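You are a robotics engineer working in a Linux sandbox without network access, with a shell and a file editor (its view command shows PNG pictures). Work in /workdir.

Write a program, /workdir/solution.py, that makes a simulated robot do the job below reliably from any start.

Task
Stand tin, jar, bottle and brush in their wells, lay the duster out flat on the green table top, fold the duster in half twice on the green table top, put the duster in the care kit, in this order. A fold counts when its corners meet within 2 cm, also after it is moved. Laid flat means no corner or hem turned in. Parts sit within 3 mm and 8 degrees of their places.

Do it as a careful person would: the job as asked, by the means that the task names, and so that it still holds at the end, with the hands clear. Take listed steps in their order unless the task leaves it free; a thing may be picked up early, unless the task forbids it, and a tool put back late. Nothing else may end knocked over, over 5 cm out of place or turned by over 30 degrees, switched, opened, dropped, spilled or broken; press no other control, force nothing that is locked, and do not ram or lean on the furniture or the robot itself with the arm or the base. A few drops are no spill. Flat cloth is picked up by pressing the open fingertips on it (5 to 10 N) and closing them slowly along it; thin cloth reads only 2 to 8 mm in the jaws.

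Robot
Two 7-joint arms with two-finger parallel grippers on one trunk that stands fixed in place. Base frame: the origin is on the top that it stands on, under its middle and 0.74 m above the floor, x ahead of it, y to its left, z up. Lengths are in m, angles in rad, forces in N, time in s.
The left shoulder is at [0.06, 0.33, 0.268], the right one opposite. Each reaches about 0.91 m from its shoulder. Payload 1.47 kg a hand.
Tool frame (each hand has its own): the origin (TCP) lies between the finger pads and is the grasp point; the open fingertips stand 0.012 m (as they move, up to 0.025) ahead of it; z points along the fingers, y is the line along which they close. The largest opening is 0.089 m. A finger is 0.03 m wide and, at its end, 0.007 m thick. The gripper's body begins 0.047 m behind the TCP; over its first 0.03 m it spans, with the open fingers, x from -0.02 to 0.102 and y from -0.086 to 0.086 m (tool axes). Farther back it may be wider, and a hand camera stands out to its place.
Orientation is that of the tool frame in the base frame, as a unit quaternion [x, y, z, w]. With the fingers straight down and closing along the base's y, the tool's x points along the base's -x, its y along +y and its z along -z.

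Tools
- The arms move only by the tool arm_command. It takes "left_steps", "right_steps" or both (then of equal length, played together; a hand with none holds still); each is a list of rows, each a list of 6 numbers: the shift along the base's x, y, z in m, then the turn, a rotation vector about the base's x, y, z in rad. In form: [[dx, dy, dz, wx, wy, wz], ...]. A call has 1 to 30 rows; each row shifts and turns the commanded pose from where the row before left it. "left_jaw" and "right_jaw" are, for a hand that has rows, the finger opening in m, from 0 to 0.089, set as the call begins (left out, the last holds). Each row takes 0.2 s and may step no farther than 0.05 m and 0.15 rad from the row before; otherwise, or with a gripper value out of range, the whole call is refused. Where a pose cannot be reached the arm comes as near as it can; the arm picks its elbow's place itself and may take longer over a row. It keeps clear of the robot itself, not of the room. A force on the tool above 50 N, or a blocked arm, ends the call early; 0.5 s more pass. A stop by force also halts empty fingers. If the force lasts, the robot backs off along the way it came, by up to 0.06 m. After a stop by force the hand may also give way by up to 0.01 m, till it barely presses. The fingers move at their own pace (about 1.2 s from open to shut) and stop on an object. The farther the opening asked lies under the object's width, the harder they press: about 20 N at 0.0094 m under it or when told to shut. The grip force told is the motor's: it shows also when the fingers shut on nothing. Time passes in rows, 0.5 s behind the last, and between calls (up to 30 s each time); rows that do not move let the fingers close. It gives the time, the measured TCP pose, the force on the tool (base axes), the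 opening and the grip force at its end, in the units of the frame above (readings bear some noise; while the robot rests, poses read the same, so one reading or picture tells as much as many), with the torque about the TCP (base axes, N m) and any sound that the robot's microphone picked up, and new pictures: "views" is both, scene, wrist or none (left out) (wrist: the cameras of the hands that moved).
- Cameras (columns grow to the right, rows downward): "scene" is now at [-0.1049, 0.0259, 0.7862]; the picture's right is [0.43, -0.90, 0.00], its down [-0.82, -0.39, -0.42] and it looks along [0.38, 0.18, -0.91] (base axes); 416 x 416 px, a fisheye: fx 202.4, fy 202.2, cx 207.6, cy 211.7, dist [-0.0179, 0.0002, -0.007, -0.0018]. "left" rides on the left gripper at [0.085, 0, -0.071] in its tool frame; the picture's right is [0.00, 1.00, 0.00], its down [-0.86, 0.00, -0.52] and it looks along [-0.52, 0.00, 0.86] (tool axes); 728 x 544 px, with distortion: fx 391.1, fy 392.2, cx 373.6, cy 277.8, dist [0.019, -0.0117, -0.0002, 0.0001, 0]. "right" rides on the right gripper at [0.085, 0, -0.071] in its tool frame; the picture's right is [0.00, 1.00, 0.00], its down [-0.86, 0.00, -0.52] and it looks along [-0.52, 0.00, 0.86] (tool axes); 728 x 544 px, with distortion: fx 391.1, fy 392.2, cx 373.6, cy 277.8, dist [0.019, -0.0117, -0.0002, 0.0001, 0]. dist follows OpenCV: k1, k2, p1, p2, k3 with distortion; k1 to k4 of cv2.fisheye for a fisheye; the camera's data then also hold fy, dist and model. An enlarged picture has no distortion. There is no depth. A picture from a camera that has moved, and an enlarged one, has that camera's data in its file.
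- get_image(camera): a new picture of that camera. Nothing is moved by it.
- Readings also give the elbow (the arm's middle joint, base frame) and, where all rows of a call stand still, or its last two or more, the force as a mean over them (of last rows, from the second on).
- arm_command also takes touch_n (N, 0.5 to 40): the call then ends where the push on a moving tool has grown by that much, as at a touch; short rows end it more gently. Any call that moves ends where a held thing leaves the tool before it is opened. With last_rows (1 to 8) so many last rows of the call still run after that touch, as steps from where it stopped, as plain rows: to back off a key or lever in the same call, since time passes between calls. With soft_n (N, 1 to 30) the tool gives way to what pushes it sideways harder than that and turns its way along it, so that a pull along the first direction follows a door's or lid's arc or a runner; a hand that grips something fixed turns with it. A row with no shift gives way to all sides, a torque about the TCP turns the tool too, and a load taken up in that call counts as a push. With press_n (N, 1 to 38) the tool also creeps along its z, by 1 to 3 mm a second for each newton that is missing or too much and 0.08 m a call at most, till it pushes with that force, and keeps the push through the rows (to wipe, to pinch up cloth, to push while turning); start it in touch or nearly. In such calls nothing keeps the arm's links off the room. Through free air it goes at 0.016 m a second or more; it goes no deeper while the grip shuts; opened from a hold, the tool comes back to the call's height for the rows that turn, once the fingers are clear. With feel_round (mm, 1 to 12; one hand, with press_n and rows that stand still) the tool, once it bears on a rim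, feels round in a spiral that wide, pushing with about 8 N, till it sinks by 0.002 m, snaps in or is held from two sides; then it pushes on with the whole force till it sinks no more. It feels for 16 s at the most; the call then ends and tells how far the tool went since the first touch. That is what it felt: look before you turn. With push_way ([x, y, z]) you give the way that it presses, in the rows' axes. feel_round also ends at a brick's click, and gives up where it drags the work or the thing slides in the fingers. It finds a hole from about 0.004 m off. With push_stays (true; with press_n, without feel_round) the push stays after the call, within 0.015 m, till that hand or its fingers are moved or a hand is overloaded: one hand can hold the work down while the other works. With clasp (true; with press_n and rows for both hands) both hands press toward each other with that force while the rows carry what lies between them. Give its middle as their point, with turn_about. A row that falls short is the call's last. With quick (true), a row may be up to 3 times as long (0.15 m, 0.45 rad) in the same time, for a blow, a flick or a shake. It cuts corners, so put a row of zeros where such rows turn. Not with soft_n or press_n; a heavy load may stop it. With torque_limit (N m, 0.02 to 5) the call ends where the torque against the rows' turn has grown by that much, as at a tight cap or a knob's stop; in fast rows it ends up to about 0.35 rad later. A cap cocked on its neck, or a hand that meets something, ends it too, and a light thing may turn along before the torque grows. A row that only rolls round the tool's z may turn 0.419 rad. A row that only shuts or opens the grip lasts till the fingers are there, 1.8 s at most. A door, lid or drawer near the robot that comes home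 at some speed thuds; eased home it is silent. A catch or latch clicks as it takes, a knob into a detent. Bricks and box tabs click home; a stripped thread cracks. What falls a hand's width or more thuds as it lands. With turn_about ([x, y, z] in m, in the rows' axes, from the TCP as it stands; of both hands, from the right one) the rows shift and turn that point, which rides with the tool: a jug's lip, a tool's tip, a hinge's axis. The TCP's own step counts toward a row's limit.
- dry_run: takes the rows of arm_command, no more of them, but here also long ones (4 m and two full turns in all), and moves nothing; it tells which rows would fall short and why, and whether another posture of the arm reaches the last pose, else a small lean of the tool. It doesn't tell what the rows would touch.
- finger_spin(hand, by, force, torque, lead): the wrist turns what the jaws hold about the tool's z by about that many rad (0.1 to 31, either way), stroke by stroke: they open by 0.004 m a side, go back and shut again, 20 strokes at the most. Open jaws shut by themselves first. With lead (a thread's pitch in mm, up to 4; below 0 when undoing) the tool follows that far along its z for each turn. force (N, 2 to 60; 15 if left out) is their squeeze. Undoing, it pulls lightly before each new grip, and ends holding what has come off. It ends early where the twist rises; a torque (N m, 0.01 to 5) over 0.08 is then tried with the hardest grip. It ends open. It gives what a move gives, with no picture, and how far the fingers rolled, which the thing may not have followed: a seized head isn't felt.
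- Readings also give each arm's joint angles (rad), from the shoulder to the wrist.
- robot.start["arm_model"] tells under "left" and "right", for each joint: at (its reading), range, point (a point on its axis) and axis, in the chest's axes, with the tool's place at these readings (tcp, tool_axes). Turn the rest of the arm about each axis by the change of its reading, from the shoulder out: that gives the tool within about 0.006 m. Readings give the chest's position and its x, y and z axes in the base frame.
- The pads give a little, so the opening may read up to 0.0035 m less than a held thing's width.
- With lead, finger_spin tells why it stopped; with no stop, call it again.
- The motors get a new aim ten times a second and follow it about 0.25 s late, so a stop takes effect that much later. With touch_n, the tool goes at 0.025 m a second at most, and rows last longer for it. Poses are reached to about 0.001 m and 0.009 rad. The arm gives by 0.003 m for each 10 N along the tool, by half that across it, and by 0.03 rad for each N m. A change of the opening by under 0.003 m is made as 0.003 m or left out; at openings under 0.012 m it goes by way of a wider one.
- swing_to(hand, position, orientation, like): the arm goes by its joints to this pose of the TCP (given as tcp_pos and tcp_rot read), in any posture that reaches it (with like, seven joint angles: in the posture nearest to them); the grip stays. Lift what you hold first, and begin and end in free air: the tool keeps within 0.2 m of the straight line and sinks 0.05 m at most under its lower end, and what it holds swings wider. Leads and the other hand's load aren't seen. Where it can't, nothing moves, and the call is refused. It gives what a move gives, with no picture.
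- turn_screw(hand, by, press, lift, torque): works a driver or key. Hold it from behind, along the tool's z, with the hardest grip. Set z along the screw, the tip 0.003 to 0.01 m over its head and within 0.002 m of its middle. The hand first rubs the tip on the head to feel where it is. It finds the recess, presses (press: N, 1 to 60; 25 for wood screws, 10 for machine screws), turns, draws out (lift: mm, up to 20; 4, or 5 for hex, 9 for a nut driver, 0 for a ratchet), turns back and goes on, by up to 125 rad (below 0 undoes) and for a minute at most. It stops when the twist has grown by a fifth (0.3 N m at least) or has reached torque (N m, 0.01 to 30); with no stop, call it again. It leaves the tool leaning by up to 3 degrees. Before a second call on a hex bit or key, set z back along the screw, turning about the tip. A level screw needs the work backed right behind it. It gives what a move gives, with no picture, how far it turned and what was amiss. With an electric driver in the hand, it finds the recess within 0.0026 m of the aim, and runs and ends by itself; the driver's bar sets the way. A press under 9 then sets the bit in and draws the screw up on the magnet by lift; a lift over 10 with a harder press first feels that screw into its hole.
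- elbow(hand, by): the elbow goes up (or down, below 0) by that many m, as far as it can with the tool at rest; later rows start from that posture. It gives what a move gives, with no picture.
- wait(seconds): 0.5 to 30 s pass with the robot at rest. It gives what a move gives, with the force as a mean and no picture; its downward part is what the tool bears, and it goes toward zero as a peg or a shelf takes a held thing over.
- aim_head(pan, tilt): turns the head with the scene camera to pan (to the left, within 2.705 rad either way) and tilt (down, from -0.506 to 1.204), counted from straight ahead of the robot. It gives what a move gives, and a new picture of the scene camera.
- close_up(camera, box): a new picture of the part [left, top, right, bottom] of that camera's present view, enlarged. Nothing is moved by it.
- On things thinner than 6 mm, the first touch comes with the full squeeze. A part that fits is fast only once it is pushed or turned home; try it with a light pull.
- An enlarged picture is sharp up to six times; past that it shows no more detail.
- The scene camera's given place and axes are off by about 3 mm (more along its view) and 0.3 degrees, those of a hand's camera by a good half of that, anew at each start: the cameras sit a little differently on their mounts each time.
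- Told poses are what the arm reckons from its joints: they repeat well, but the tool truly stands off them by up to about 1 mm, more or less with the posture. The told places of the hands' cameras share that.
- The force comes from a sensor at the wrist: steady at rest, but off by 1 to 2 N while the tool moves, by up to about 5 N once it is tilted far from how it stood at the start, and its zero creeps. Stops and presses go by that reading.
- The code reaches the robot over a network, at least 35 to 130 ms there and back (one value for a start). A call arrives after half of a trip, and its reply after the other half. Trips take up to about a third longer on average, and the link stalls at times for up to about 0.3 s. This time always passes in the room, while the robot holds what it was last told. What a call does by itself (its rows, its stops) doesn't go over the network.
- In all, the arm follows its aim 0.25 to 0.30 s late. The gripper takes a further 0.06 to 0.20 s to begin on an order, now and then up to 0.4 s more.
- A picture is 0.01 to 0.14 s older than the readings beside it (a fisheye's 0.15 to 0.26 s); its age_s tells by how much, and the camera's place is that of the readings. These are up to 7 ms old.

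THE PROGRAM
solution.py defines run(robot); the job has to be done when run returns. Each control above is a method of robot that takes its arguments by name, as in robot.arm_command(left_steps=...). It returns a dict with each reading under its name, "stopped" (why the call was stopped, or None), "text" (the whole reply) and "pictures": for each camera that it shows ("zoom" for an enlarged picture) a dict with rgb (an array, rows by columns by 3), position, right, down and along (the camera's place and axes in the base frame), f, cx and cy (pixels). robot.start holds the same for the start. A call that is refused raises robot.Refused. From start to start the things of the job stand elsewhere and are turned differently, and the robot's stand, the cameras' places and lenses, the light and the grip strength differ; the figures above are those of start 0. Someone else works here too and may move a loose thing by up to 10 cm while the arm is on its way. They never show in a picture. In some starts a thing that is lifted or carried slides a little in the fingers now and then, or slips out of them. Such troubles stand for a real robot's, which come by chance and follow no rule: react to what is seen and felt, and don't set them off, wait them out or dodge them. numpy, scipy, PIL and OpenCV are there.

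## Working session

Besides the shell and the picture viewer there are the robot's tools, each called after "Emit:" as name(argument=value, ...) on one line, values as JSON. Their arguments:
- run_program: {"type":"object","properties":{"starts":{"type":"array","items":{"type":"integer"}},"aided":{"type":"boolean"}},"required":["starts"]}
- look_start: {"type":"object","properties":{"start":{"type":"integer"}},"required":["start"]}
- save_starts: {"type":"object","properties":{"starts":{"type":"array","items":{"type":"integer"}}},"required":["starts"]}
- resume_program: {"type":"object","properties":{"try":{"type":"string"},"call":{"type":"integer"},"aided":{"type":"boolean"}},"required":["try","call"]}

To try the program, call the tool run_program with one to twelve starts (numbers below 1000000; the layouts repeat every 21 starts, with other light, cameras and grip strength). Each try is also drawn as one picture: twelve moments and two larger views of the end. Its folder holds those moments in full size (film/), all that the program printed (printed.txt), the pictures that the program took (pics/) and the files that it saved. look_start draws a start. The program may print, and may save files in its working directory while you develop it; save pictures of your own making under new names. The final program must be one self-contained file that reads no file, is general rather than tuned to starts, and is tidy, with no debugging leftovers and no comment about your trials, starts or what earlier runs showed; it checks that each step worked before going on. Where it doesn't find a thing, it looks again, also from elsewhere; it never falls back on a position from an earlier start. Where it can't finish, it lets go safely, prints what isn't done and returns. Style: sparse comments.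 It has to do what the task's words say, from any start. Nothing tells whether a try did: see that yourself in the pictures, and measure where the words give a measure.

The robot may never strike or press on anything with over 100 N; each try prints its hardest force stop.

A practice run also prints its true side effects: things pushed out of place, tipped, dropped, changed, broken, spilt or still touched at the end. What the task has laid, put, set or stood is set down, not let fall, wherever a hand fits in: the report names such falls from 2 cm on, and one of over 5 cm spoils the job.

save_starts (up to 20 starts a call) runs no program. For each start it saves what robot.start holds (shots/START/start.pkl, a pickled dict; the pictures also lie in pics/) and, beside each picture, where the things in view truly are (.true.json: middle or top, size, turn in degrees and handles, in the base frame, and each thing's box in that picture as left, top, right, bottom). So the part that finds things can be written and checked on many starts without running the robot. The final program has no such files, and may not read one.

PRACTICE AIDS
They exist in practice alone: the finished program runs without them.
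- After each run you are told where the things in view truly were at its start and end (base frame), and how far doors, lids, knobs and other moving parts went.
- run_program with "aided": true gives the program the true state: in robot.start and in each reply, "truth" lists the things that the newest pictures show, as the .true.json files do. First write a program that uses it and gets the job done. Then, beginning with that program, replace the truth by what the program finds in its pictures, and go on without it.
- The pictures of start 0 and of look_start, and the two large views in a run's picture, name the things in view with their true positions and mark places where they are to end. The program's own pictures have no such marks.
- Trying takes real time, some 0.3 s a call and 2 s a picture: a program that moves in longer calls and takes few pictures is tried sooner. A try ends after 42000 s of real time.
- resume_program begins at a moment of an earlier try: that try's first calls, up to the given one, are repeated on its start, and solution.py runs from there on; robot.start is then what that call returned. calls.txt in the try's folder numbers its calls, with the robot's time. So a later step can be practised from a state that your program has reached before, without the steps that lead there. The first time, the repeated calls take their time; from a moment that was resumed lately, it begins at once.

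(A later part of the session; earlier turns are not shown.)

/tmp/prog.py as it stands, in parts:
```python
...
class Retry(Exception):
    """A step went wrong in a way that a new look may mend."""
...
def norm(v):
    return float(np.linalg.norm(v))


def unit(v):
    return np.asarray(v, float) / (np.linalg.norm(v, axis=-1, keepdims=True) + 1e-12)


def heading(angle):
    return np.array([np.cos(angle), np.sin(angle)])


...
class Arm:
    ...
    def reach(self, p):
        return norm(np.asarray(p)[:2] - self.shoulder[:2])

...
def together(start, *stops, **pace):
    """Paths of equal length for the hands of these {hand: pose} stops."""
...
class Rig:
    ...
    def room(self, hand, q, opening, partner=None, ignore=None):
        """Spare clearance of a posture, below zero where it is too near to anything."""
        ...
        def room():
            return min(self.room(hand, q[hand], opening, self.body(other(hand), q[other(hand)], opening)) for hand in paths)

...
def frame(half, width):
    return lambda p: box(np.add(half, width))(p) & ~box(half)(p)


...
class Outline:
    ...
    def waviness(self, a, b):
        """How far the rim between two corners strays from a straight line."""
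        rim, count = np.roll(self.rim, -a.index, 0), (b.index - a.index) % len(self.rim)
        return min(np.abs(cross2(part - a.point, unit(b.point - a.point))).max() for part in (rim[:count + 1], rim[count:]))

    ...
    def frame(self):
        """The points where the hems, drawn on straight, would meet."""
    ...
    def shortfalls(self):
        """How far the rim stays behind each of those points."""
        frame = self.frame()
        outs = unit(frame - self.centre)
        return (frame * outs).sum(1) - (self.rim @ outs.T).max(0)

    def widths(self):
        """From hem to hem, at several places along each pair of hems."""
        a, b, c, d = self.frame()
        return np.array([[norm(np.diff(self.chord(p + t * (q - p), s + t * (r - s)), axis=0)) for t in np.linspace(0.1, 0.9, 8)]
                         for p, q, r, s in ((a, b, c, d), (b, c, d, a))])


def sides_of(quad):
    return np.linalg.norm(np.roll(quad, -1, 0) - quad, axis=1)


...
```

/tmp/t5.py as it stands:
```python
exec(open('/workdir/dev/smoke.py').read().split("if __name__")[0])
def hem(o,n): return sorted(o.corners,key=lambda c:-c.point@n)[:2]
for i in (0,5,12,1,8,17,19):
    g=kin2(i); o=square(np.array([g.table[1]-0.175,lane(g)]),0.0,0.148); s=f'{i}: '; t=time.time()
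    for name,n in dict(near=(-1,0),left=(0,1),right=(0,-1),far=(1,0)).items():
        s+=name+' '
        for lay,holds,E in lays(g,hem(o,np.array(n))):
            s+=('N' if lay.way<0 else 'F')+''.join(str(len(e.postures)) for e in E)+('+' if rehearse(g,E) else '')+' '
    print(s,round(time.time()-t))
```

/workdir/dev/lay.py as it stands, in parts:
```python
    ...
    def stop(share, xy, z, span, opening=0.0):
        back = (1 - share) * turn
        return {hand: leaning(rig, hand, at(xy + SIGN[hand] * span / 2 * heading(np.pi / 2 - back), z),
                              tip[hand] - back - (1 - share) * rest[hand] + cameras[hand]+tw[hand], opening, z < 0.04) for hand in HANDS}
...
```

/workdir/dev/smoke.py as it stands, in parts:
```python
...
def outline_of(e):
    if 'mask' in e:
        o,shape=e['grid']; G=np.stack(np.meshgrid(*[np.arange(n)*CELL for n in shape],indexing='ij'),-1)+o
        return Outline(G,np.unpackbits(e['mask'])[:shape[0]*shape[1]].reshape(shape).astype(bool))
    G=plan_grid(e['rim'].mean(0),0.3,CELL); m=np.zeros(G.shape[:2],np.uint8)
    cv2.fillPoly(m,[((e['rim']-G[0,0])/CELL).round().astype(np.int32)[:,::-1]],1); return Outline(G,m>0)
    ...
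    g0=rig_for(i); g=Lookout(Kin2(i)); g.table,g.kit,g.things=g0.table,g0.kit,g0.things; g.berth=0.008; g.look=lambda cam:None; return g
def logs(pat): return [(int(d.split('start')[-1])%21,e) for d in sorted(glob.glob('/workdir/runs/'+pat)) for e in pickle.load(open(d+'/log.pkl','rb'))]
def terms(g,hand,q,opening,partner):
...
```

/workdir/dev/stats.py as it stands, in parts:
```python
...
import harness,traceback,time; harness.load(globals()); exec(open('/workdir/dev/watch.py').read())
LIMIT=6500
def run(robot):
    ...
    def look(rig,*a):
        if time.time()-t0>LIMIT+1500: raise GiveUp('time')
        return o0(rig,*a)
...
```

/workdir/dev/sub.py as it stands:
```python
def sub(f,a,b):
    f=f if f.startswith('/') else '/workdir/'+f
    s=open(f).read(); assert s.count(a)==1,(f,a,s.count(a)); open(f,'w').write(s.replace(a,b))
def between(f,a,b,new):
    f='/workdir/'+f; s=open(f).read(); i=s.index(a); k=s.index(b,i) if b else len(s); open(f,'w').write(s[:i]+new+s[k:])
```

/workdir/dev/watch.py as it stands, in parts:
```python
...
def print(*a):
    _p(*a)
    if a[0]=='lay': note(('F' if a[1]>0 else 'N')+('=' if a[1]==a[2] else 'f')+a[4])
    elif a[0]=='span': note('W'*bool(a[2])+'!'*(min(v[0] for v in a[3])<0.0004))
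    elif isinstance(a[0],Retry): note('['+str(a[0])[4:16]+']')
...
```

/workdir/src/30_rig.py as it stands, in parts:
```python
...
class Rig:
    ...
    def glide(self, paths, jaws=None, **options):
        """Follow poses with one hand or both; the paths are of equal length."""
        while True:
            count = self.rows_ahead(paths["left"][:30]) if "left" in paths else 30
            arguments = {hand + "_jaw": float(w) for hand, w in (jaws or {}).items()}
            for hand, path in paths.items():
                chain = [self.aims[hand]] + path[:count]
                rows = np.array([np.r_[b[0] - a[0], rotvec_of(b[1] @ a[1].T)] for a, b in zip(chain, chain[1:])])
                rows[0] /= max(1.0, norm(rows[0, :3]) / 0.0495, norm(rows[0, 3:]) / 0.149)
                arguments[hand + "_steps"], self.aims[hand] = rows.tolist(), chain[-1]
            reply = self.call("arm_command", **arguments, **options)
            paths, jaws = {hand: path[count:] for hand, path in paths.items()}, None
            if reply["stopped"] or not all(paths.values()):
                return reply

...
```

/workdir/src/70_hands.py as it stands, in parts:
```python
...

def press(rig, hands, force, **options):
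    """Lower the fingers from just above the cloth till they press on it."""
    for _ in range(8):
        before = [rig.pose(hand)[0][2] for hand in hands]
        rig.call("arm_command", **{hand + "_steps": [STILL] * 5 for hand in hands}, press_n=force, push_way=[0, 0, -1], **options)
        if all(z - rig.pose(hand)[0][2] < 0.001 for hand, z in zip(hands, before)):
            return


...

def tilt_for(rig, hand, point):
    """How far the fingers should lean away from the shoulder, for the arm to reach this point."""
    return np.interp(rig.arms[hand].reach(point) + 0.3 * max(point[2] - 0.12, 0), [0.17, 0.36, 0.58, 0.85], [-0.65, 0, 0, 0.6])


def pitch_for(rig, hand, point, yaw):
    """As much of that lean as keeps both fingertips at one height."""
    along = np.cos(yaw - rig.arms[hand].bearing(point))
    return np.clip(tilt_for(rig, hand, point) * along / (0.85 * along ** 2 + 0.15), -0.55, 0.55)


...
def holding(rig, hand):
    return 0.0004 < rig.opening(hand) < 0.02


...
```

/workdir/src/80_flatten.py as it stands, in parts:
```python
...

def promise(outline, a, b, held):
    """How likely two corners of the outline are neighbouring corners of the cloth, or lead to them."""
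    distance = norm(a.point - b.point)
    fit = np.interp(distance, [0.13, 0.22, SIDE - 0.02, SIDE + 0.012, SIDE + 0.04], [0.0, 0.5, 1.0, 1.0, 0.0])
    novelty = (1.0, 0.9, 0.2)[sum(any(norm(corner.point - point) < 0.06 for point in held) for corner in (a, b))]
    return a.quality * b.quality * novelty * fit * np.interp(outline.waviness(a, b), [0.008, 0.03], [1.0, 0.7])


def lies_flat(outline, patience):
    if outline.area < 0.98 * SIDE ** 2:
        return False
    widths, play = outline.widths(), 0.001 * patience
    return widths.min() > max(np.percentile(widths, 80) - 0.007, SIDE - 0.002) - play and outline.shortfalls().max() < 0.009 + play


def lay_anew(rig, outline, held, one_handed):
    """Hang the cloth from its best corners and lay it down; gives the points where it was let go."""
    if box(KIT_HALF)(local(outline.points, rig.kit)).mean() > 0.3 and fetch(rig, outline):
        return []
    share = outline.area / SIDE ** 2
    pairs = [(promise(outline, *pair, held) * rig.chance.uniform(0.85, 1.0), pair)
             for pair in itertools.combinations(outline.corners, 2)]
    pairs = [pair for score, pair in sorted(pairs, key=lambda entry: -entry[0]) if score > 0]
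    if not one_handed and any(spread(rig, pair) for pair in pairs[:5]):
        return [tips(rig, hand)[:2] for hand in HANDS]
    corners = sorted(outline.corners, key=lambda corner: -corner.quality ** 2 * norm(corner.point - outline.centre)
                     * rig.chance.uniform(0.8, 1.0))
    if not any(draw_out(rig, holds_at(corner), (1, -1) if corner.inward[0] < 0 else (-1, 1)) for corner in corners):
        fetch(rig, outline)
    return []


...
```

```bash
cd /workdir; cat > /tmp/e3.py <<'E'
exec(open('/workdir/dev/sub.py').read())
f='src/70_hands.py'
between(f,'def tilt_for(rig, hand, point):','def pitch_for(','''def tilt_for(rig, hand, point):
    """How far the fingers should lean away from the shoulder, for the arm to reach this point and leave the other room."""
    tilt = np.interp(rig.arms[hand].reach(point) + 0.3 * max(point[2] - 0.12, 0), [0.17, 0.36, 0.58, 0.85], [-0.65, 0, 0, 0.6])
    return max(tilt, np.interp(point[1] - point[0], [-0.26, -0.19], [-1, 0.24])) if hand == "right" else tilt


''')
sub(f,'[-0.26, -0.19], [-1, 0.24])) if hand == "right" else tilt','[-0.26, -0.19], [0, 0.24])) if hand == "right" and point[1] > 0 else tilt')
f='src/80_flatten.py'
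between(f,'def promise(','def lies_flat(','''def promise(outline, a, b, held):
    """How likely two corners of the outline are neighbouring corners of the cloth, or lead to them."""
    distance, middle = norm(a.point - b.point), (a.point + b.point) / 2
    fit = np.interp(distance, [0.13, 0.22, SIDE - 0.02, SIDE + 0.012, SIDE + 0.04], [0.0, 0.5, 1.0, 1.0, 0.0])
    again = sum(any(norm(corner.point - point) < 0.07 for point in held) for corner in (a, b))
    if outline.area > 0.9 * SIDE ** 2:
        worth = (1.0, 0.95, 0.85)[again] * np.interp(unit(middle - outline.centre) @ heading(0.8), [0.0, 0.5], [1.0, 0.4])
    else:
        worth = (1.0, 0.9, 0.2)[again]
    return a.quality * b.quality * worth * fit * np.interp(outline.waviness(a, b), [0.008, 0.03], [1.0, 0.7])


''')
E
python /tmp/e3.py; sed -i 's/for i in (0,5,12,1,8,17,19)/for i in (0,5,1,8,19)/' /tmp/t5.py; python /tmp/t5.py; python /tmp/t3.py 2>&1 | tail -8 | cut -c1-300
```

```text
0: near N30 N33+ N30 N33+ left N31 N33 N31 N33 F33+ F31+ F33+ F31 right N01 N03 N31+ N33+ F31 F33 F01 F03 far F33+ F33+ F33+ F33+  8
5: near N30 N33+ N30 N33+ left N21 N23 N21 N23 F33 F32 F33 F32 right N00 N03 N30 N33+ F31 F33 F01 F03 far F33+ F33+ F33+ F33+  8
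1: near N30 N33+ N30 N33+ left N31 N33 N31 N33 F33 F32 F33 F32 right N01 N03 N31+ N33+ F31+ F33+ F01 F03 far F33+ F33+ F33+ F33+  8
8: near N20 N23+ N20 N23+ left N32 N33 N22 N23 F33 F33 F33 F33 right N01 N03 N11+ N13+ F30 F33 F00 F03 far F33+ F33+ F23+ F23+  9
19: near N30 N33+ N30 N33+ left N22 N23 N22 N23 F33 F33 F33 F33 right N00 N03 N10 N13+ F31+ F33+ F01 F03 far F33+ F33+ F23+ F23+  9
0 yyy 1 packed True 8 | 0 yyy 1 packed True 7 | 1 yyy 1 packed True 19 | 1 yyy -1 packed True 19 | 2 yyy 1 packed True 7 | 2 yyy 1 packed the arms cannot make that move fetch <genexpr> draw_out carry play 7 | 3 yyy 1 packed True 7 | 3 yyy 1 packed True 7 | 4 yyy 1 packed True 7 | 4 yyy 1 packed True
```

```bash
cd /workdir; cat > dev/flatfit.py <<'E'
exec(open('/workdir/dev/smoke.py').read().split("if __name__")[0])
import sys
R=[];K=[]
for pat in sys.argv[1:]:
  for i,e in logs(pat):
    if e['area']<0.95*SIDE**2 or not e['truth']: continue
    o=outline_of(e); C=np.array(e['truth']['own_corners']); F=o.frame(); D=cdist(F,C[:,:2]); sf=o.shortfalls(); w=o.widths()
    for k in range(4): K.append((sf[k],D[k].min(),C[D[k].argmin(),2],D[k].argmin()%2))
    R.append((sf.max(),w.min(),np.percentile(w,80),sides_of(F).min(),D.min(1).max(),sides_of(C).min(),o.area/SIDE**2*1e-3*100,e['truth']['top_z']))
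R=np.array(R)*1000; K=np.array(K)*1000; pickle.dump((R,K),open('/tmp/flatfit.pkl','wb'))
print(len(R))
for a,b in ((-9,0),(0,2),(2,4),(4,6),(6,8),(8,10),(10,14),(14,50)):
    S=K[(K[:,0]>=a)&(K[:,0]<b)]
    if len(S): print('shortfall',a,b,len(S),'resid pct',np.percentile(S[:,1],[10,50,75,90,97]).round(),'z',np.percentile(S[:,2],[50,90]).round())
print('sfmax wmin w80 framemin | resid sidemin area top'); print(R[np.argsort(R[:,0])[:14]].round().astype(int))
E
python dev/flatfit.py '090_*' '058_*' '06*'
```

```text
Traceback (most recent call last):
  File "/workdir/dev/flatfit.py", line 5, in <module>
    for i,e in logs(pat):
               ~~~~^^^^^
  File "<string>", line 20, in logs
FileNotFoundError: [Errno 2] No such file or directory: '/workdir/runs/090_start114/log.pkl'
```

```bash
cd /workdir; sed -i "s#for d in sorted(glob.glob('/workdir/runs/'+pat)) for e#for d in sorted(glob.glob('/workdir/runs/'+pat)) if glob.glob(d+'/log.pkl') for e#" dev/smoke.py; python dev/flatfit.py '090_*' '058_*' '06*'
```

```text
120
shortfall -9 0 46 resid pct [ 2.  6.  9. 14. 18.] z [ 5. 14.]
shortfall 0 2 75 resid pct [ 1.  4.  5.  7. 13.] z [ 4. 12.]
shortfall 2 4 82 resid pct [ 1.  3.  6.  9. 12.] z [ 3. 13.]
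shortfall 4 6 67 resid pct [ 3.  6.  8. 13. 15.] z [ 4. 14.]
shortfall 6 8 44 resid pct [ 6.  8. 12. 15. 18.] z [ 1. 14.]
shortfall 8 10 44 resid pct [ 7. 11. 15. 18. 19.] z [ 6. 15.]
shortfall 10 14 59 resid pct [ 9. 13. 18. 22. 28.] z [ 4. 14.]
shortfall 14 50 62 resid pct [17. 24. 32. 37. 48.] z [11. 19.]
sfmax wmin w80 framemin | resid sidemin area top
[[  4 288 294 287   7 283 102  12]
 [  5 280 296 276   7 274 103  14]
 [  5 278 292 279   7 279 100  20]
 [  5 282 293 287  12 270 101  16]
 [  6 283 294 282  12 280 102   9]
 [  7 284 293 278  18 271 101  15]
 [  7 289 296 291  12 278 104  14]
 [  7 289 294 290   7 281 103  12]
 [  7 276 294 285   9 275  99  15]
 [  7 283 292 286  15 274 101  14]
 [  8 283 293 280  16 276 102  13]
 [  8 287 293 286  12 278 102  18]
 [  8 276 293 282  14 276 102  20]
 [  8 288 292 290   8 277 102  10]]
```

```bash
cd /workdir; cat src/60_items.py
```

```text
# ---------------------------------------------------------------- standing the items in their wells

def grasp_pose(item, pose, yaw, pitch):
    R = down(yaw, pitch)
    tip = pose[0] + max(item.tip - 0.004 * abs(pitch), 0.016) * UP
    return tip - tip_length(item.width) * R[:, 2], R


def hover_over(item, grasp):
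    return grasp[0] + max(0.075, item.height + 0.005) * UP, grasp[1]


def hidden(rig, item, grasp):
    """Whether another thing stands between the hand's camera and the item."""
    sight_line = beads((grasp[0] + grasp[1] @ LENS, rig.poses[item.name][0] + item.height * UP, 0.012, 8))
    return any(gap(sight_line, spheres) < 0 for name, spheres in rig.things.items() if name != item.name)


def grasps(rig, item, hand, pitch):
    """Ways (yaw, opening) to take the item at this pitch, the roomiest first."""
    pose, found = rig.poses[item.name], []
    bearing = rig.arms[hand].bearing(pose[0])
    yaws = bearing + np.arange(-7, 8) * 0.3 if item.round else angle_of(pose[1][:, 0]) + np.array([0, np.pi])
    for yaw, spare in itertools.product(yaws, (0.022, 0.012)):
        grasp = grasp_pose(item, pose, yaw, pitch)
        for q in rig.postures(hand, *grasp, item.width + spare, ignore=item.name):
            if rig.trace(hand, q, line(grasp, hover_over(item, grasp)), item.width + spare, ignore=item.name):
                room = min(rig.room(hand, q, item.width + spare + 0.01, ignore=item.name), 0.004)
                cost = 0.001 * abs(wrap(yaw - bearing)) + 0.008 * hidden(rig, item, grasp) + rig.chance.uniform(0, 0.001)
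                found.append((room + 0.5 * spare - cost, yaw, item.width + spare))
                break
    return [way[1:] for way in sorted(found, reverse=True)]


def follow_item(rig, item, hand, pose):
    p, R, share, _ = fit_edges(rig.look(hand), item.edges, *pose, [0.004, 0.004, 0.004, 0.005, 0.005, 0.05])
    return (p, R) if share > 0.45 else None


def take(rig, item, hand, yaw, pitch, jaw):
    """Close the fingers on the item; gives its pose in the tool's frame."""
    def reachable(q):
        return rig.trace(hand, q, line(hover, grasp), jaw, ignore=item.name) is not None

    grasp = grasp_pose(item, rig.poses[item.name], yaw, pitch)
    hover = hover_over(item, grasp)
    if not rig.travel(hand, *hover, jaw, reachable):
        return None
    before, view = rig.poses[item.name], rig.look(hand)
    pose = rig.find(view, item, plan_grid(before[0][:2], 0.15, 0.002))
    if pose is None:
        raise Retry(f"the {item.name} is not where it was")
    turn = 0.0 if item.round else wrap(2 * (angle_of(pose[1][:, 0]) - yaw)) / 2
    if norm(pose[0] - before[0]) > 0.015 or abs(turn) > 0.2:
        raise Retry(f"the {item.name} has moved")
    rig.note(item, pose)
    grasp = grasp_pose(item, pose, yaw + turn, pitch)
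    over = grasp[0] + (item.height - item.tip + 0.02) * UP
    rig.move(hand, over, grasp[1])
    stopped = rig.move(hand, *grasp, step=0.005, touch_n=5)["stopped"]
    if not stopped and not rig.arrived(hand, *grasp, 0.003):
        rig.move(hand, *hover, step=0.02)
        return None
    seen = follow_item(rig, item, hand, pose) or hidden(rig, item, grasp) and pose
    if stopped or not seen or abs((seen[0] - rig.pose(hand)[0]) @ grasp[1][:, 1]) > 0.007:
        rig.move(hand, *hover, step=0.02)
        raise Retry(f"the {item.name} is not between the fingers")
    rig.set_jaws({hand: item.width - 0.01})
    if not holds(rig, item, hand):
        let_go(rig, item, hand, 0.02)
        raise Retry(f"the {item.name} is not gripped squarely")
    seen = follow_item(rig, item, hand, seen) or seen
    rig.forget(item)
    return compose(inverse(rig.pose(hand)), seen)


def holds(rig, item, hand):
    return -0.004 < rig.opening(hand) - item.width < 0.002 and rig.state[hand + "_finger_force"] > 5


def let_go(rig, item, hand, spare):
    rig.set_jaws({hand: min(0.089, max(item.width, rig.opening(hand)) + spare)})
    rig.shift(hand, (item.height - item.tip + 0.004) * UP, step=0.008)
    rig.shift(hand, max(0.135 - rig.pose(hand)[0][2], 0.03) * UP)


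def carry_path(rig, item, hand, grip, goal, q=None, start=None):
    """A low way for the held item to a tool pose where it stands; the way ends above that pose."""
    start, q = (rig.pose(hand), rig.joints(hand)) if start is None else (start, q)
    foot, goal_foot = compose(start, grip)[0], compose(goal, grip)[0]
    others = np.vstack([s for name, s in rig.things.items() if name != item.name] + [TRUNK])
    others = np.vstack([others, np.c_[at(rig.cloth, 0.03), np.full(len(rig.cloth), 0.02)]])
    ahead = at(goal[0] - start[0], 0.0)
    aside, opening = np.cross(UP, unit(ahead)), item.width + 0.004
    bends = [(0.5, 0.0)] + [(t, s * d) for d in (0.05, 0.1, 0.15) for t in (0.5, 0.85, 0.15, 1.15) for s in (-1, 1)]
    for height, long_way, (t, shift) in itertools.product((0.006, 0.038, 0.048, 0.064, 0.108), (False, True), bends):
        rise, end = start[0] + max(height - foot[2], 0) * UP, goal[0] + (height - goal_foot[2]) * UP
        level = line((rise, start[1]), (end, goal[1]), step=0.02, turn=0.1, long_way=long_way)
        level = line((rise, start[1]), (end, goal[1]), step=(norm(ahead) + 1e-3) / (len(level) + 14 * abs(shift) / 0.15),
                     turn=0.1, long_way=long_way)
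        s = np.arange(1, len(level) + 1) / len(level)
        bend = (shift * aside + (t - 0.5) * ahead * (shift != 0)) * (4 * s * (1 - s))[:, None]
        level = [(p + b, R) for (p, R), b in zip(level, bend)]
        loads = [item.spheres(*compose(pose, grip)) for pose in level]
        if all(gap(load, others) > 0.005 and rig.ground(load + [0, 0, 0, 0.01]).max() < height - 0.003 for load in loads):
            path = line(start, (rise, start[1]), step=0.012) + level
            postures = rig.trace(hand, q, path, opening, ignore=item.name)
            if postures and rig.trace(hand, postures[-1], line(level[-1], goal, step=0.02), opening, ignore=item.name):
                return path
    return None


def well_poses(rig, item, grip, hand):
    """Tool poses that stand the held item in its well, the roomiest first."""
    found, well = [], placed(item.well, rig.kit)
    tool = inverse(grip)
    for quarter in range(0, 4, 1 if item.round else 2):
        yaw = rig.kit[2] + quarter * np.pi / 2
        if item.round:
            yaw -= angle_of(perp(tool[1][:2, 1]))
        goal = compose(upright(well, yaw, WELL_FLOOR), tool)
        for q in rig.postures(hand, *goal, item.width + 0.004, ignore=item.name):
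            fingers = hand_spheres(*goal, item.width + 0.004)
            room = min([gap(fingers, s) for name, s in rig.things.items() if name != item.name] + [0.012])
            across = abs(goal[1][:2, 1] @ heading(rig.kit[2]))
            turn = abs(wrap(angle_of(goal[1][:, 0]) - rig.arms[hand].bearing(well)))
            found.append((room + 0.01 * across * (item.name == "tin") - 0.001 * turn, goal))
            break
    return [goal for _, goal in sorted(found, key=lambda entry: -entry[0])]


def free_poses(rig, item, grip, hand):
    """Tool poses that stand the held item on a free spot where the right hand can take it from above."""
    spots, here = rig.table_grid(0.02).reshape(-1, 2), compose(rig.pose(hand), grip)
    x0, x1, y0, y1 = rig.table
    taken = np.vstack([s[:, :2] for s in rig.things.values()] + [rig.cloth, TRUNK[:4, :2]])
    room = np.minimum(cdist(spots, taken).min(1), (np.abs(local(spots, rig.kit)) - KIT_HALF).max(1) + 0.01)
    reach = np.linalg.norm(spots - rig.arms["right"].shoulder[:2], axis=1)
    usable = (room > 0.045) & (reach > 0.25) & (reach < 0.5) & (spots[:, 0] > 0.13) & (spots[:, 0] < x1 - 0.05) \
        & (spots[:, 1] > y0 + 0.05)
    cost = np.linalg.norm(spots - here[0][:2], axis=1) - 6 * np.minimum(room, 0.08)
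    arm, tool = rig.arms[hand], inverse(grip)
    for spot in spots[usable][np.argsort(cost[usable])][:12]:
        for offset in (0.0, 0.6, -0.6, 1.2, -1.2, 1.8, -1.8):
            goal = compose(upright(spot, arm.bearing(spot) + offset - angle_of(-perp(-tool[1][:2, 1]))), tool)
            if next(rig.postures(hand, *goal, item.width + 0.016), None) is not None:
                yield goal


def carry(rig, item, hand, grip, goals):
    for goal in goals:
        path = carry_path(rig, item, hand, grip, goal)
        if path:
            rig.glide({hand: path})
            if not holds(rig, item, hand):
                rig.move(hand, at(rig.pose(hand)[0], 0.15), step=0.02)
                raise Retry(f"the {item.name} slipped from the fingers")
            return rig.arrived(hand, *path[-1])
    return False


def set_down(rig, item, hand):
    p = rig.pose(hand)[0]
    rig.move(hand, at(p, tip_length(item.width) + 0.004), step=0.003, touch_n=3)
    let_go(rig, item, hand, 0.014)


def sight(rig, item, hand, grip):
    """From one picture, the kit's pose and the held item's pose in the tool's frame, where it may have slid."""
    view, tool = rig.look(hand), rig.pose(hand)
    fit = fit_edges(view, item.edges, *compose(tool, grip), [0.001, 0.0004, 0.001, 0.004, 0.02, 0.002], (5, 3, 2), tool[1])
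    if fit[2] < 0.8:
        for tilt, drop, aside in itertools.product((0.0, 0.15, -0.15), (0.0, 0.007), (0.0, 0.007, -0.007)):
            guess = compose(tool, compose((np.array([aside, 0, drop]), turned([0, tilt, 0])), grip))
            wide = fit_edges(view, item.edges, *guess, [0.005, 0.0005, 0.005, 0.004, 0.1, 0.002], (16, 8, 4, 2), tool[1])
            if wide[2] > fit[2] + 0.1 and wide[3] > fit[3]:
                fit = wide
    if fit[2] > 0.5:
        grip = compose(inverse(tool), fit[:2])
    print('   share', round(fit[2], 2), fit[3], (grip[0] * 1000).round(1), 'err ')
    rig.things[item.name] = item.spheres(*compose(tool, grip))
    kit = rig.fit_kit(view)
    rig.forget(item)
    return kit, grip


def insert(rig, item, hand, grip):
    """Line the held item up with its well by sight and lower it in. False if the kit is not under the hand."""
    for nudge in [np.zeros(2)] * 2 + [0.0008 * heading(a) for a in (1.6, 4.7, 0, 3.1)]:
        for height in (0.033, 0.029, 0.027, 0.027, 0.027):
            kit, grip = sight(rig, item, hand, grip)
            if not holds(rig, item, hand):
                raise Retry(f"the {item.name} slipped from the fingers")
            if kit is None:
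                return False
            foot, R = compose(inverse(kit), compose(rig.pose(hand), grip))
            print(item.name, 'err', ((foot - at(item.well, 0)) * 1000).round(2), 'lean', round(lean(R), 4), round(angle_of(R[:, 0]), 3))
            if norm(foot[:2] - item.well) > 0.012:
                return False
            yaw = angle_of(R[:, 0]) if item.round else np.pi * round(angle_of(R[:, 0]) / np.pi)
            aim = compose(compose(kit, upright(item.well + nudge, yaw, height)), inverse(grip))
            if height < 0.028 and foot[2] < 0.03 and norm(foot[:2] - item.well - nudge) < 0.0005 and lean(R) < 0.015:
                break
            rig.move(hand, *aim, step=0.004)
        top = rig.pose(hand)[0][2]
        rig.move(hand, aim[0] - (height - WELL_FLOOR + 0.004) * UP, aim[1], step=0.002, touch_n=4)
        depth = compose(inverse(kit), compose(rig.pose(hand), grip))[0][2]
        print('depth', round(depth, 4), rig.force(hand))
        if depth < WELL_FLOOR + 0.0025:
            return True
        rig.move(hand, at(rig.pose(hand)[0], top + 0.007), step=0.004)
    return False


def seated(rig, item, view):
    """Whether this view shows the item down in its well, rather than on top of the insert."""
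    def edges(eye):
        return [edge for edge in item.edges(eye) if (edge.points[:, 2] > INSERT_TOP - WELL_FLOOR).all()]

    rig.filled.add(item.name)
    rig.note(item, upright(placed(item.well, rig.kit), rig.kit[2], WELL_FLOOR))
    kit = rig.fit_kit(view)
    play = 0.0007 if kit else 0.002
    low, high = (fit_edges(view, edges, *compose(kit or upright(rig.kit, rig.kit[2]), upright(item.well, 0.0, z)),
                           [play, play, play, 0.01, 0.01, 0.02], (6, 4, 3)) for z in (WELL_FLOOR, INSERT_TOP))
    if low[2] > max(0.5, high[2]) and lean(low[1]) < 0.08:
        return True
    rig.filled.remove(item.name)
    return False


def pick(rig, item):
    for hand, pitches in (("right", (0.0, -0.15, -0.3, -0.45, -0.6, 0.2)), ("left", (0.0, 0.25, -0.25, 0.5))):
        if hand == "left":
            rig.park("right")
        for pitch in pitches:
            for yaw, jaw in grasps(rig, item, hand, pitch)[:3]:
                taken = take(rig, item, hand, yaw, pitch, jaw)
                if taken:
                    print('took', item.name, hand, round(yaw, 2), pitch, round(jaw, 3))
                    return hand, pitch, taken
    raise Retry(f"no way to take the {item.name}")


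def stand_once(rig, item):
    if rig.survey([item]):
        raise Retry(f"the {item.name} or the kit is not in sight")
    if norm(local(rig.poses[item.name][0], rig.kit) - item.well) < 0.006:
        over = placed(item.well + [0.03, 0], rig.kit)
        if seated(rig, item, rig.outlook("right", at(over, 0.17), down(rig.arms["right"].bearing(over)))):
            return True
    if "right" not in rig.mounts:
        rig.calibrate("right", placed(INSERT / 2, rig.kit))
    hand, pitch, grip = pick(rig, item)
    try:
        for _ in range(3 if hand == "right" and abs(pitch) < 0.25 else 0):
            if not carry(rig, item, hand, grip, well_poses(rig, item, grip, hand)):
                break
            if insert(rig, item, hand, grip):
                let_go(rig, item, hand, 0.004)
                return seated(rig, item, rig.look(hand))
    finally:
        if holds(rig, item, hand):
            carry(rig, item, hand, grip, free_poses(rig, item, grip, hand))
            set_down(rig, item, hand)
    return False


def stand(rig, item):
    for _ in range(8):
        try:
            if stand_once(rig, item):
                return
        except Retry as trouble:
            print(trouble)
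    raise GiveUp(f"the {item.name} is not in its well")
```

```bash
cd /workdir; sed -i 's/\bcarry(/convey(/g' src/70_hands.py src/80_flatten.py; cat > /tmp/e4.py <<'E'
exec(open('/workdir/dev/sub.py').read())
sub('src/30_rig.py','''        while True:
            count = self.rows_ahead''','''        stops = [dict(zip(paths, poses)) for poses in zip(*paths.values())]
        paths = together({hand: self.aims[hand] for hand in paths}, *stops, step=0.049, turn=0.148)
        while True:
            count = self.rows_ahead''')
between('src/70_hands.py','def convey(','def press(','''def convey(rig, *stops):
    """Play these stops; where one hand loses the cloth, the other takes it on."""
    for _ in range(3):
        if not play(rig, *stops, step=0.03)["stopped"]:
            return
        if not any(holding(rig, hand) for hand in stops[0]):
            break
        nearest = np.argmin([sum(norm(p - rig.aims[hand][0]) for hand, (p, _) in stop.items()) for stop in stops])
        stops = stops[min(nearest + 1, len(stops) - 1):]
    raise Retry("the duster slipped from the fingers")


''')
between('src/80_flatten.py','def lies_flat(','def lay_anew(','''def lies_flat(outline, patience):
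    if outline.area < 0.98 * SIDE ** 2:
        return False
    widths, play = outline.widths(), 0.0007 * patience
    return widths.min() > max(np.percentile(widths, 80) - 0.007, SIDE - 0.002) - play and outline.shortfalls().max() < 0.005 + play


''')
sub('dev/stats.py','LIMIT=6500','LIMIT=4200')
sub('dev/stats.py','LIMIT+1500','LIMIT+900')
E
python /tmp/e4.py; timeout 500 python dev/smoke.py | tail -12; cp dev/stats.py solution.py
```

```text
span 0.214 True [(0.0015, 20), (0.0015, 20)]
look 0.88 [-8. -4. -4.  7.]
lay -1.0 -1.0 -1.47 -84
span 0.214 True [(0.0015, 20), (0.0015, 20)]
look 0.95 [ 1.  5. -8.  4.]
lay -1.0 -1.0 -0.04 -2
span 0.214 True [(0.0015, 20), (0.0015, 20)]
look 1.03 [ 1. 12.  2.  2.]
lay -1.0 -1.0 -1.62 -93
span 0.214 True [(0.0015, 20), (0.0015, 20)]
end
24.48952031135559
```

Emit:
run_program(starts=[126,128,129,130,131,133,134,135,137,138,143,145], aided=true)

```text
start 126: the program ran to its end; ended at 1469 s after 681 calls; force stops 0; side effects: none; picture: runs/095_start126/film.png
truly, at the start (base frame, m): care kit middle [0.475, -0.272, 0.015], turned 90.0 degrees; horsehair brush middle [0.245, -0.115, 0.018], turned 24.0 degrees; balm tin middle [0.222, 0.001, 0.014], turned -157.0 degrees; wax jar middle [0.261, -0.302, 0.021], turned -78.0 degrees; lotion bottle middle [0.315, -0.152, 0.042], turned -2.0 degrees; duster middle [0.33, 0.166, 0.022], its own corners [[0.363, 0.05, 0.003], [0.333, 0.152, 0.001], [0.224, 0.227, 0.001], [0.368, 0.131, 0.039]], 19% lying open; green table top top [0.25, 0.012, 0.0], turned 0.0 degrees; care kit top [0.475, -0.221, 0.005], turned 90.0 degrees
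truly, at the end (base frame, m): care kit middle [0.475, -0.272, 0.015], turned 90.0 degrees; horsehair brush middle [0.245, -0.115, 0.018], turned 24.0 degrees; balm tin middle [0.43, -0.147, 0.031], turned 173.0 degrees; wax jar middle [0.261, -0.302, 0.021], turned -78.0 degrees; lotion bottle middle [0.315, -0.152, 0.042], turned -2.0 degrees; duster middle [0.408, 0.124, 0.002], its own corners [[0.556, 0.264, 0.008], [0.542, -0.013, 0.001], [0.259, -0.02, 0.008], [0.266, 0.266, 0.001]], 95% lying open; green table top top [0.25, 0.012, 0.0], turned 0.0 degrees; care kit top [0.475, -0.221, 0.005], turned 90.0 degrees

start 128: the program ran to its end; ended at 1708 s after 841 calls; force stops 0; side effects: none; picture: runs/095_start128/film.png
truly, at the start (base frame, m): care kit middle [0.446, -0.211, 0.015], turned 89.0 degrees; horsehair brush middle [0.196, -0.072, 0.018], turned -155.0 degrees; balm tin middle [0.058, -0.196, 0.014], turned 173.0 degrees; wax jar middle [0.232, -0.367, 0.021], turned 79.0 degrees; lotion bottle middle [0.296, -0.381, 0.042], turned 95.0 degrees; duster middle [0.375, 0.19, 0.02], its own corners [[0.407, 0.06, 0.001], [0.388, 0.19, 0.001], [0.276, 0.295, 0.001], [0.43, 0.174, 0.021]], 20% lying open; green table top top [0.25, 0.012, 0.0], turned 0.0 degrees; care kit top [0.447, -0.161, 0.005], turned 89.0 degrees
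truly, at the end (base frame, m): care kit middle [0.446, -0.211, 0.015], turned 89.0 degrees; horsehair brush middle [0.443, -0.309, 0.03], turned 178.0 degrees; balm tin middle [0.506, -0.298, 0.026], turned 81.0 degrees; wax jar middle [0.38, -0.286, 0.033], turned 89.0 degrees; duster middle [0.395, 0.125, 0.002], its own corners [[0.528, 0.277, 0.001], [0.245, 0.255, 0.001], [0.259, -0.029, 0.008], [0.547, -0.005, 0.002]], 95% lying open; green table top top [0.25, 0.012, 0.0], turned 0.0 degrees; care kit top [0.447, -0.16, 0.005], turned 89.0 degrees

start 129: the program ran to its end; ended at 1564 s after 767 calls; force stops 0; side effects: none; picture: runs/095_start129/film.png
truly, at the start (base frame, m): care kit middle [0.478, -0.285, 0.015], turned 89.0 degrees; horsehair brush middle [0.211, -0.127, 0.018], turned -79.0 degrees; balm tin middle [0.377, -0.03, 0.014], turned -121.0 degrees; wax jar middle [0.25, -0.382, 0.021], turned 120.0 degrees; lotion bottle middle [0.291, -0.199, 0.042], turned 61.0 degrees; duster middle [0.306, 0.143, 0.02], its own corners [[0.325, 0.021, 0.005], [0.303, 0.137, 0.001], [0.211, 0.233, 0.001], [0.363, 0.126, 0.019]], 19% lying open; green table top top [0.25, 0.012, 0.0], turned 0.0 degrees; care kit top [0.479, -0.235, 0.005], turned 89.0 degrees
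truly, at the end (base frame, m): care kit middle [0.478, -0.285, 0.015], turned 89.0 degrees; horsehair brush middle [0.476, -0.384, 0.03], turned -1.0 degrees; balm tin middle [0.539, -0.373, 0.026], turned -165.0 degrees; wax jar middle [0.413, -0.362, 0.033], turned 135.0 degrees; lotion bottle middle [0.411, -0.408, 0.054], turned -59.0 degrees; duster middle [0.394, 0.116, 0.002], its own corners [[0.54, 0.258, 0.007], [0.277, 0.248, 0.001], [0.252, -0.015, 0.007], [0.531, -0.029, 0.001]], 94% lying open; green table top top [0.25, 0.012, 0.0], turned 0.0 degrees; care kit top [0.479, -0.235, 0.005], turned 89.0 degrees

start 130: the program ran to its end; ended at 1479 s after 730 calls; force stops 0; side effects: none; picture: runs/095_start130/film.png
truly, at the start (base frame, m): care kit middle [0.46, -0.238, 0.015], turned 89.0 degrees; horsehair brush middle [0.238, -0.107, 0.018], turned 162.0 degrees; balm tin middle [0.263, -0.349, 0.014], turned -115.0 degrees; wax jar middle [0.166, -0.18, 0.021], turned 34.0 degrees; lotion bottle middle [0.327, 0.007, 0.042], turned 154.0 degrees; duster middle [0.32, 0.21, 0.016], its own corners [[0.358, 0.094, 0.001], [0.325, 0.194, 0.001], [0.223, 0.299, 0.001], [0.392, 0.233, 0.001]], 25% lying open; green table top top [0.25, 0.012, 0.0], turned 0.0 degrees; care kit top [0.461, -0.188, 0.005], turned 89.0 degrees
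truly, at the end (base frame, m): care kit middle [0.46, -0.238, 0.015], turned 89.0 degrees; horsehair brush middle [0.458, -0.337, 0.03], turned 179.0 degrees; wax jar middle [0.395, -0.314, 0.033], turned -22.0 degrees; duster middle [0.407, 0.122, 0.003], its own corners [[0.544, 0.034, 0.001], [0.551, 0.256, 0.01], [0.261, 0.265, 0.005], [0.262, -0.016, 0.01]], 91% lying open; green table top top [0.25, 0.012, 0.0], turned 0.0 degrees; care kit top [0.461, -0.188, 0.005], turned 89.0 degrees

start 131: the program ran to its end; ended at 1117 s after 614 calls; force stops 0; side effects: care cloth on the floor; picture: runs/095_start131/film.png
truly, at the start (base frame, m): care kit middle [0.451, -0.152, 0.015], turned 96.0 degrees; horsehair brush middle [0.203, -0.195, 0.018], turned -158.0 degrees; balm tin middle [0.214, 0.024, 0.014], turned 112.0 degrees; wax jar middle [0.287, -0.357, 0.021], turned 123.0 degrees; lotion bottle middle [0.178, -0.054, 0.042], turned 41.0 degrees; duster middle [0.343, 0.28, 0.02], its own corners [[0.384, 0.165, 0.001], [0.379, 0.273, 0.003], [0.252, 0.386, 0.001], [0.374, 0.253, 0.051]], 19% lying open; green table top top [0.25, 0.062, 0.0], turned 0.0 degrees; care kit top [0.446, -0.101, 0.005], turned 96.0 degrees
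truly, at the end (base frame, m): care kit middle [0.451, -0.152, 0.015], turned 96.0 degrees; horsehair brush middle [0.461, -0.249, 0.03], turned -174.0 degrees; balm tin middle [0.522, -0.232, 0.026], turned 11.0 degrees; wax jar middle [0.396, -0.235, 0.033], turned 135.0 degrees; lotion bottle middle [0.398, -0.28, 0.054], turned 71.0 degrees; green table top top [0.25, 0.062, 0.0], turned 0.0 degrees; care kit top [0.446, -0.101, 0.005], turned 96.0 degrees

start 133: the program ran to its end; ended at 1587 s after 740 calls; force stops 0; side effects: none; picture: runs/095_start133/film.png
truly, at the start (base frame, m): care kit middle [0.455, -0.215, 0.015], turned -99.0 degrees; horsehair brush middle [0.191, -0.169, 0.018], turned 9.0 degrees; balm tin middle [0.25, -0.307, 0.014], turned -55.0 degrees; wax jar middle [0.326, -0.424, 0.021], turned 68.0 degrees; lotion bottle middle [0.281, -0.176, 0.042], turned 54.0 degrees; duster middle [0.354, 0.2, 0.016], its own corners [[0.398, 0.084, 0.002], [0.412, 0.186, 0.003], [0.272, 0.303, 0.001], [0.31, 0.17, 0.001]], 28% lying open; green table top top [0.25, 0.012, 0.0], turned 0.0 degrees; care kit top [0.447, -0.265, 0.005], turned -99.0 degrees
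truly, at the end (base frame, m): care kit middle [0.455, -0.215, 0.015], turned -99.0 degrees; horsehair brush middle [0.471, -0.118, 0.03], turned 171.0 degrees; balm tin middle [0.407, -0.12, 0.026], turned 8.0 degrees; wax jar middle [0.53, -0.15, 0.033], turned 75.0 degrees; lotion bottle middle [0.539, -0.104, 0.054], turned 117.0 degrees; duster middle [0.395, 0.135, 0.004], its own corners [[0.537, 0.281, 0.009], [0.275, 0.262, 0.001], [0.257, 0.005, 0.001], [0.525, 0.002, 0.008]], 89% lying open; green table top top [0.25, 0.012, 0.0], turned 0.0 degrees; care kit top [0.447, -0.265, 0.005], turned -99.0 degrees

start 134: the program ran to its end; ended at 1695 s after 750 calls; force stops 0; side effects: none; picture: runs/095_start134/film.png
truly, at the start (base frame, m): care kit middle [0.401, -0.145, 0.015], turned 92.0 degrees; horsehair brush middle [0.06, -0.122, 0.018], turned -6.0 degrees; balm tin middle [0.199, -0.009, 0.014], turned -31.0 degrees; wax jar middle [0.256, -0.354, 0.021], turned 6.0 degrees; lotion bottle middle [0.183, -0.138, 0.042], turned 7.0 degrees; duster middle [0.3, 0.184, 0.02], its own corners [[0.373, 0.084, 0.003], [0.319, 0.184, 0.001], [0.181, 0.221, 0.001], [0.344, 0.189, 0.048]], 20% lying open; green table top top [0.2, 0.062, 0.0], turned 0.0 degrees; care kit top [0.4, -0.095, 0.005], turned 92.0 degrees
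truly, at the end (base frame, m): care kit middle [0.401, -0.145, 0.015], turned 92.0 degrees; horsehair brush middle [0.403, -0.244, 0.03], turned -178.0 degrees; balm tin middle [0.466, -0.23, 0.026], turned -96.0 degrees; wax jar middle [0.34, -0.224, 0.033], turned 14.0 degrees; lotion bottle middle [0.34, -0.27, 0.054], turned 41.0 degrees; duster middle [0.373, 0.198, 0.002], its own corners [[0.232, 0.051, 0.009], [0.499, 0.072, 0.02], [0.513, 0.336, 0.008], [0.225, 0.335, 0.001]], 94% lying open; green table top top [0.2, 0.062, 0.0], turned 0.0 degrees; care kit top [0.4, -0.095, 0.005], turned 92.0 degrees

start 135: the program ran to its end; ended at 1559 s after 771 calls; force stops 0; side effects: none; picture: runs/095_start135/film.png
truly, at the start (base frame, m): care kit middle [0.459, -0.22, 0.015], turned 85.0 degrees; horsehair brush middle [0.244, -0.139, 0.018], turned 141.0 degrees; balm tin middle [0.231, -0.262, 0.014], turned -51.0 degrees; lotion bottle middle [0.12, -0.235, 0.042], turned 163.0 degrees; duster middle [0.337, 0.186, 0.02], its own corners [[0.361, 0.076, 0.002], [0.349, 0.174, 0.001], [0.234, 0.254, 0.001], [0.389, 0.157, 0.019]], 18% lying open; green table top top [0.25, 0.012, 0.0], turned 0.0 degrees; care kit top [0.463, -0.17, 0.005], turned 85.0 degrees
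truly, at the end (base frame, m): care kit middle [0.459, -0.22, 0.015], turned 85.0 degrees; horsehair brush middle [0.449, -0.318, 0.03], turned 175.0 degrees; balm tin middle [0.512, -0.312, 0.026], turned -95.0 degrees; wax jar middle [0.389, -0.29, 0.033], turned 40.0 degrees; duster middle [0.404, 0.11, 0.003], its own corners [[0.271, 0.263, 0.008], [0.551, 0.236, 0.001], [0.534, 0.007, 0.007], [0.266, -0.022, 0.001]], 90% lying open; green table top top [0.25, 0.012, 0.0], turned 0.0 degrees; care kit top [0.463, -0.17, 0.005], turned 85.0 degrees

start 137: the program ran to its end; ended at 1568 s after 790 calls; force stops 0; side effects: none; picture: runs/095_start137/film.png
truly, at the start (base frame, m): care kit middle [0.453, -0.262, 0.015], turned 88.0 degrees; horsehair brush middle [0.287, -0.169, 0.018], turned 155.0 degrees; balm tin middle [0.217, -0.003, 0.014], turned 52.0 degrees; wax jar middle [0.186, -0.334, 0.021], turned 124.0 degrees; lotion bottle middle [0.297, -0.285, 0.042], turned 103.0 degrees; duster middle [0.421, 0.185, 0.017], its own corners [[0.437, 0.061, 0.001], [0.437, 0.17, 0.001], [0.337, 0.288, 0.001], [0.436, 0.178, 0.044]], 21% lying open; green table top top [0.25, 0.012, 0.0], turned 0.0 degrees; care kit top [0.455, -0.211, 0.005], turned 88.0 degrees
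truly, at the end (base frame, m): care kit middle [0.453, -0.262, 0.015], turned 88.0 degrees; horsehair brush middle [0.449, -0.361, 0.03], turned -2.0 degrees; wax jar middle [0.387, -0.336, 0.033], turned 22.0 degrees; lotion bottle middle [0.384, -0.383, 0.054], turned 0.0 degrees; duster middle [0.377, 0.111, 0.003], its own corners [[0.304, -0.03, 0.001], [0.502, 0.019, 0.001], [0.527, 0.243, 0.001], [0.242, 0.239, 0.001]], 78% lying open; green table top top [0.25, 0.012, 0.0], turned 0.0 degrees; care kit top [0.455, -0.212, 0.005], turned 88.0 degrees

start 138: the program ran to its end; ended at 1535 s after 755 calls; force stops 0; side effects: none; picture: runs/095_start138/film.png
truly, at the start (base frame, m): care kit middle [0.468, -0.172, 0.015], turned 94.0 degrees; horsehair brush middle [0.261, -0.095, 0.018], turned 71.0 degrees; balm tin middle [0.3, -0.279, 0.014], turned -51.0 degrees; wax jar middle [0.187, -0.272, 0.021], turned 11.0 degrees; lotion bottle middle [0.178, -0.173, 0.042], turned -151.0 degrees; duster middle [0.333, 0.225, 0.018], its own corners [[0.403, 0.132, 0.001], [0.329, 0.204, 0.001], [0.205, 0.277, 0.001], [0.397, 0.263, 0.004]], 27% lying open; green table top top [0.25, 0.012, 0.0], turned 0.0 degrees; care kit top [0.464, -0.121, 0.005], turned 94.0 degrees
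truly, at the end (base frame, m): care kit middle [0.468, -0.172, 0.015], turned 94.0 degrees; horsehair brush middle [0.474, -0.271, 0.03], turned -176.0 degrees; balm tin middle [0.536, -0.254, 0.026], turned -20.0 degrees; wax jar middle [0.409, -0.253, 0.033], turned -8.0 degrees; lotion bottle middle [0.411, -0.299, 0.054], turned -110.0 degrees; duster middle [0.395, 0.144, 0.003], its own corners [[0.263, 0.3, 0.008], [0.529, 0.197, 0.001], [0.529, -0.007, 0.003], [0.274, 0.009, 0.001]], 85% lying open; green table top top [0.25, 0.012, 0.0], turned 0.0 degrees; care kit top [0.464, -0.121, 0.005], turned 94.0 degrees

start 143: the program ran to its end; ended at 1265 s after 620 calls; force stops 0; side effects: none; picture: runs/095_start143/film.png
truly, at the start (base frame, m): care kit middle [0.416, -0.205, 0.015], turned 92.0 degrees; horsehair brush middle [0.056, -0.107, 0.018], turned 77.0 degrees; balm tin middle [0.203, -0.079, 0.014], turned 105.0 degrees; wax jar middle [0.242, -0.354, 0.021], turned -44.0 degrees; lotion bottle middle [0.248, -0.211, 0.042], turned -70.0 degrees; duster middle [0.313, 0.234, 0.021], its own corners [[0.342, 0.13, 0.001], [0.343, 0.225, 0.001], [0.241, 0.312, 0.001], [0.347, 0.207, 0.04]], 18% lying open; green table top top [0.2, 0.062, 0.0], turned 0.0 degrees; care kit top [0.415, -0.155, 0.005], turned 92.0 degrees
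truly, at the end (base frame, m): care kit middle [0.416, -0.205, 0.015], turned 92.0 degrees; horsehair brush middle [0.419, -0.303, 0.03], turned -178.0 degrees; balm tin middle [0.482, -0.289, 0.026], turned 47.0 degrees; wax jar middle [0.355, -0.284, 0.033], turned -35.0 degrees; lotion bottle middle [0.354, -0.33, 0.054], turned 171.0 degrees; duster middle [0.353, 0.132, 0.002], its own corners [[0.498, -0.005, 0.004], [0.488, 0.272, 0.01], [0.211, 0.261, 0.018], [0.215, -0.021, 0.001]], 94% lying open; green table top top [0.2, 0.062, 0.0], turned 0.0 degrees; care kit top [0.415, -0.155, 0.005], turned 92.0 degrees

start 145: the program ran to its end; ended at 1409 s after 708 calls; force stops 0; side effects: none; picture: runs/095_start145/film.png
truly, at the start (base frame, m): care kit middle [0.36, -0.107, 0.015], turned 89.0 degrees; horsehair brush middle [0.258, -0.338, 0.018], turned -15.0 degrees; balm tin middle [0.168, -0.026, 0.014], turned -109.0 degrees; wax jar middle [0.357, -0.313, 0.021], turned 19.0 degrees; lotion bottle middle [0.049, -0.231, 0.042], turned 32.0 degrees; duster middle [0.296, 0.181, 0.02], its own corners [[0.314, 0.057, 0.003], [0.33, 0.171, 0.001], [0.196, 0.26, 0.001], [0.356, 0.162, 0.026]], 21% lying open; green table top top [0.2, 0.062, 0.0], turned 0.0 degrees; care kit top [0.361, -0.056, 0.005], turned 89.0 degrees
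truly, at the end (base frame, m): care kit middle [0.36, -0.107, 0.015], turned 89.0 degrees; horsehair brush middle [0.358, -0.206, 0.03], turned 179.0 degrees; balm tin middle [0.421, -0.194, 0.026], turned 144.0 degrees; wax jar middle [0.296, -0.182, 0.033], turned 32.0 degrees; lotion bottle middle [0.293, -0.227, 0.054], turned 7.0 degrees; duster middle [0.414, 0.226, 0.004], its own corners [[0.546, 0.299, 0.001], [0.541, 0.121, 0.001], [0.287, 0.083, 0.001], [0.3, 0.33, 0.015]], 77% lying open; green table top top [0.2, 0.062, 0.0], turned 0.0 degrees; care kit top [0.361, -0.056, 0.005], turned 89.0 degrees
```

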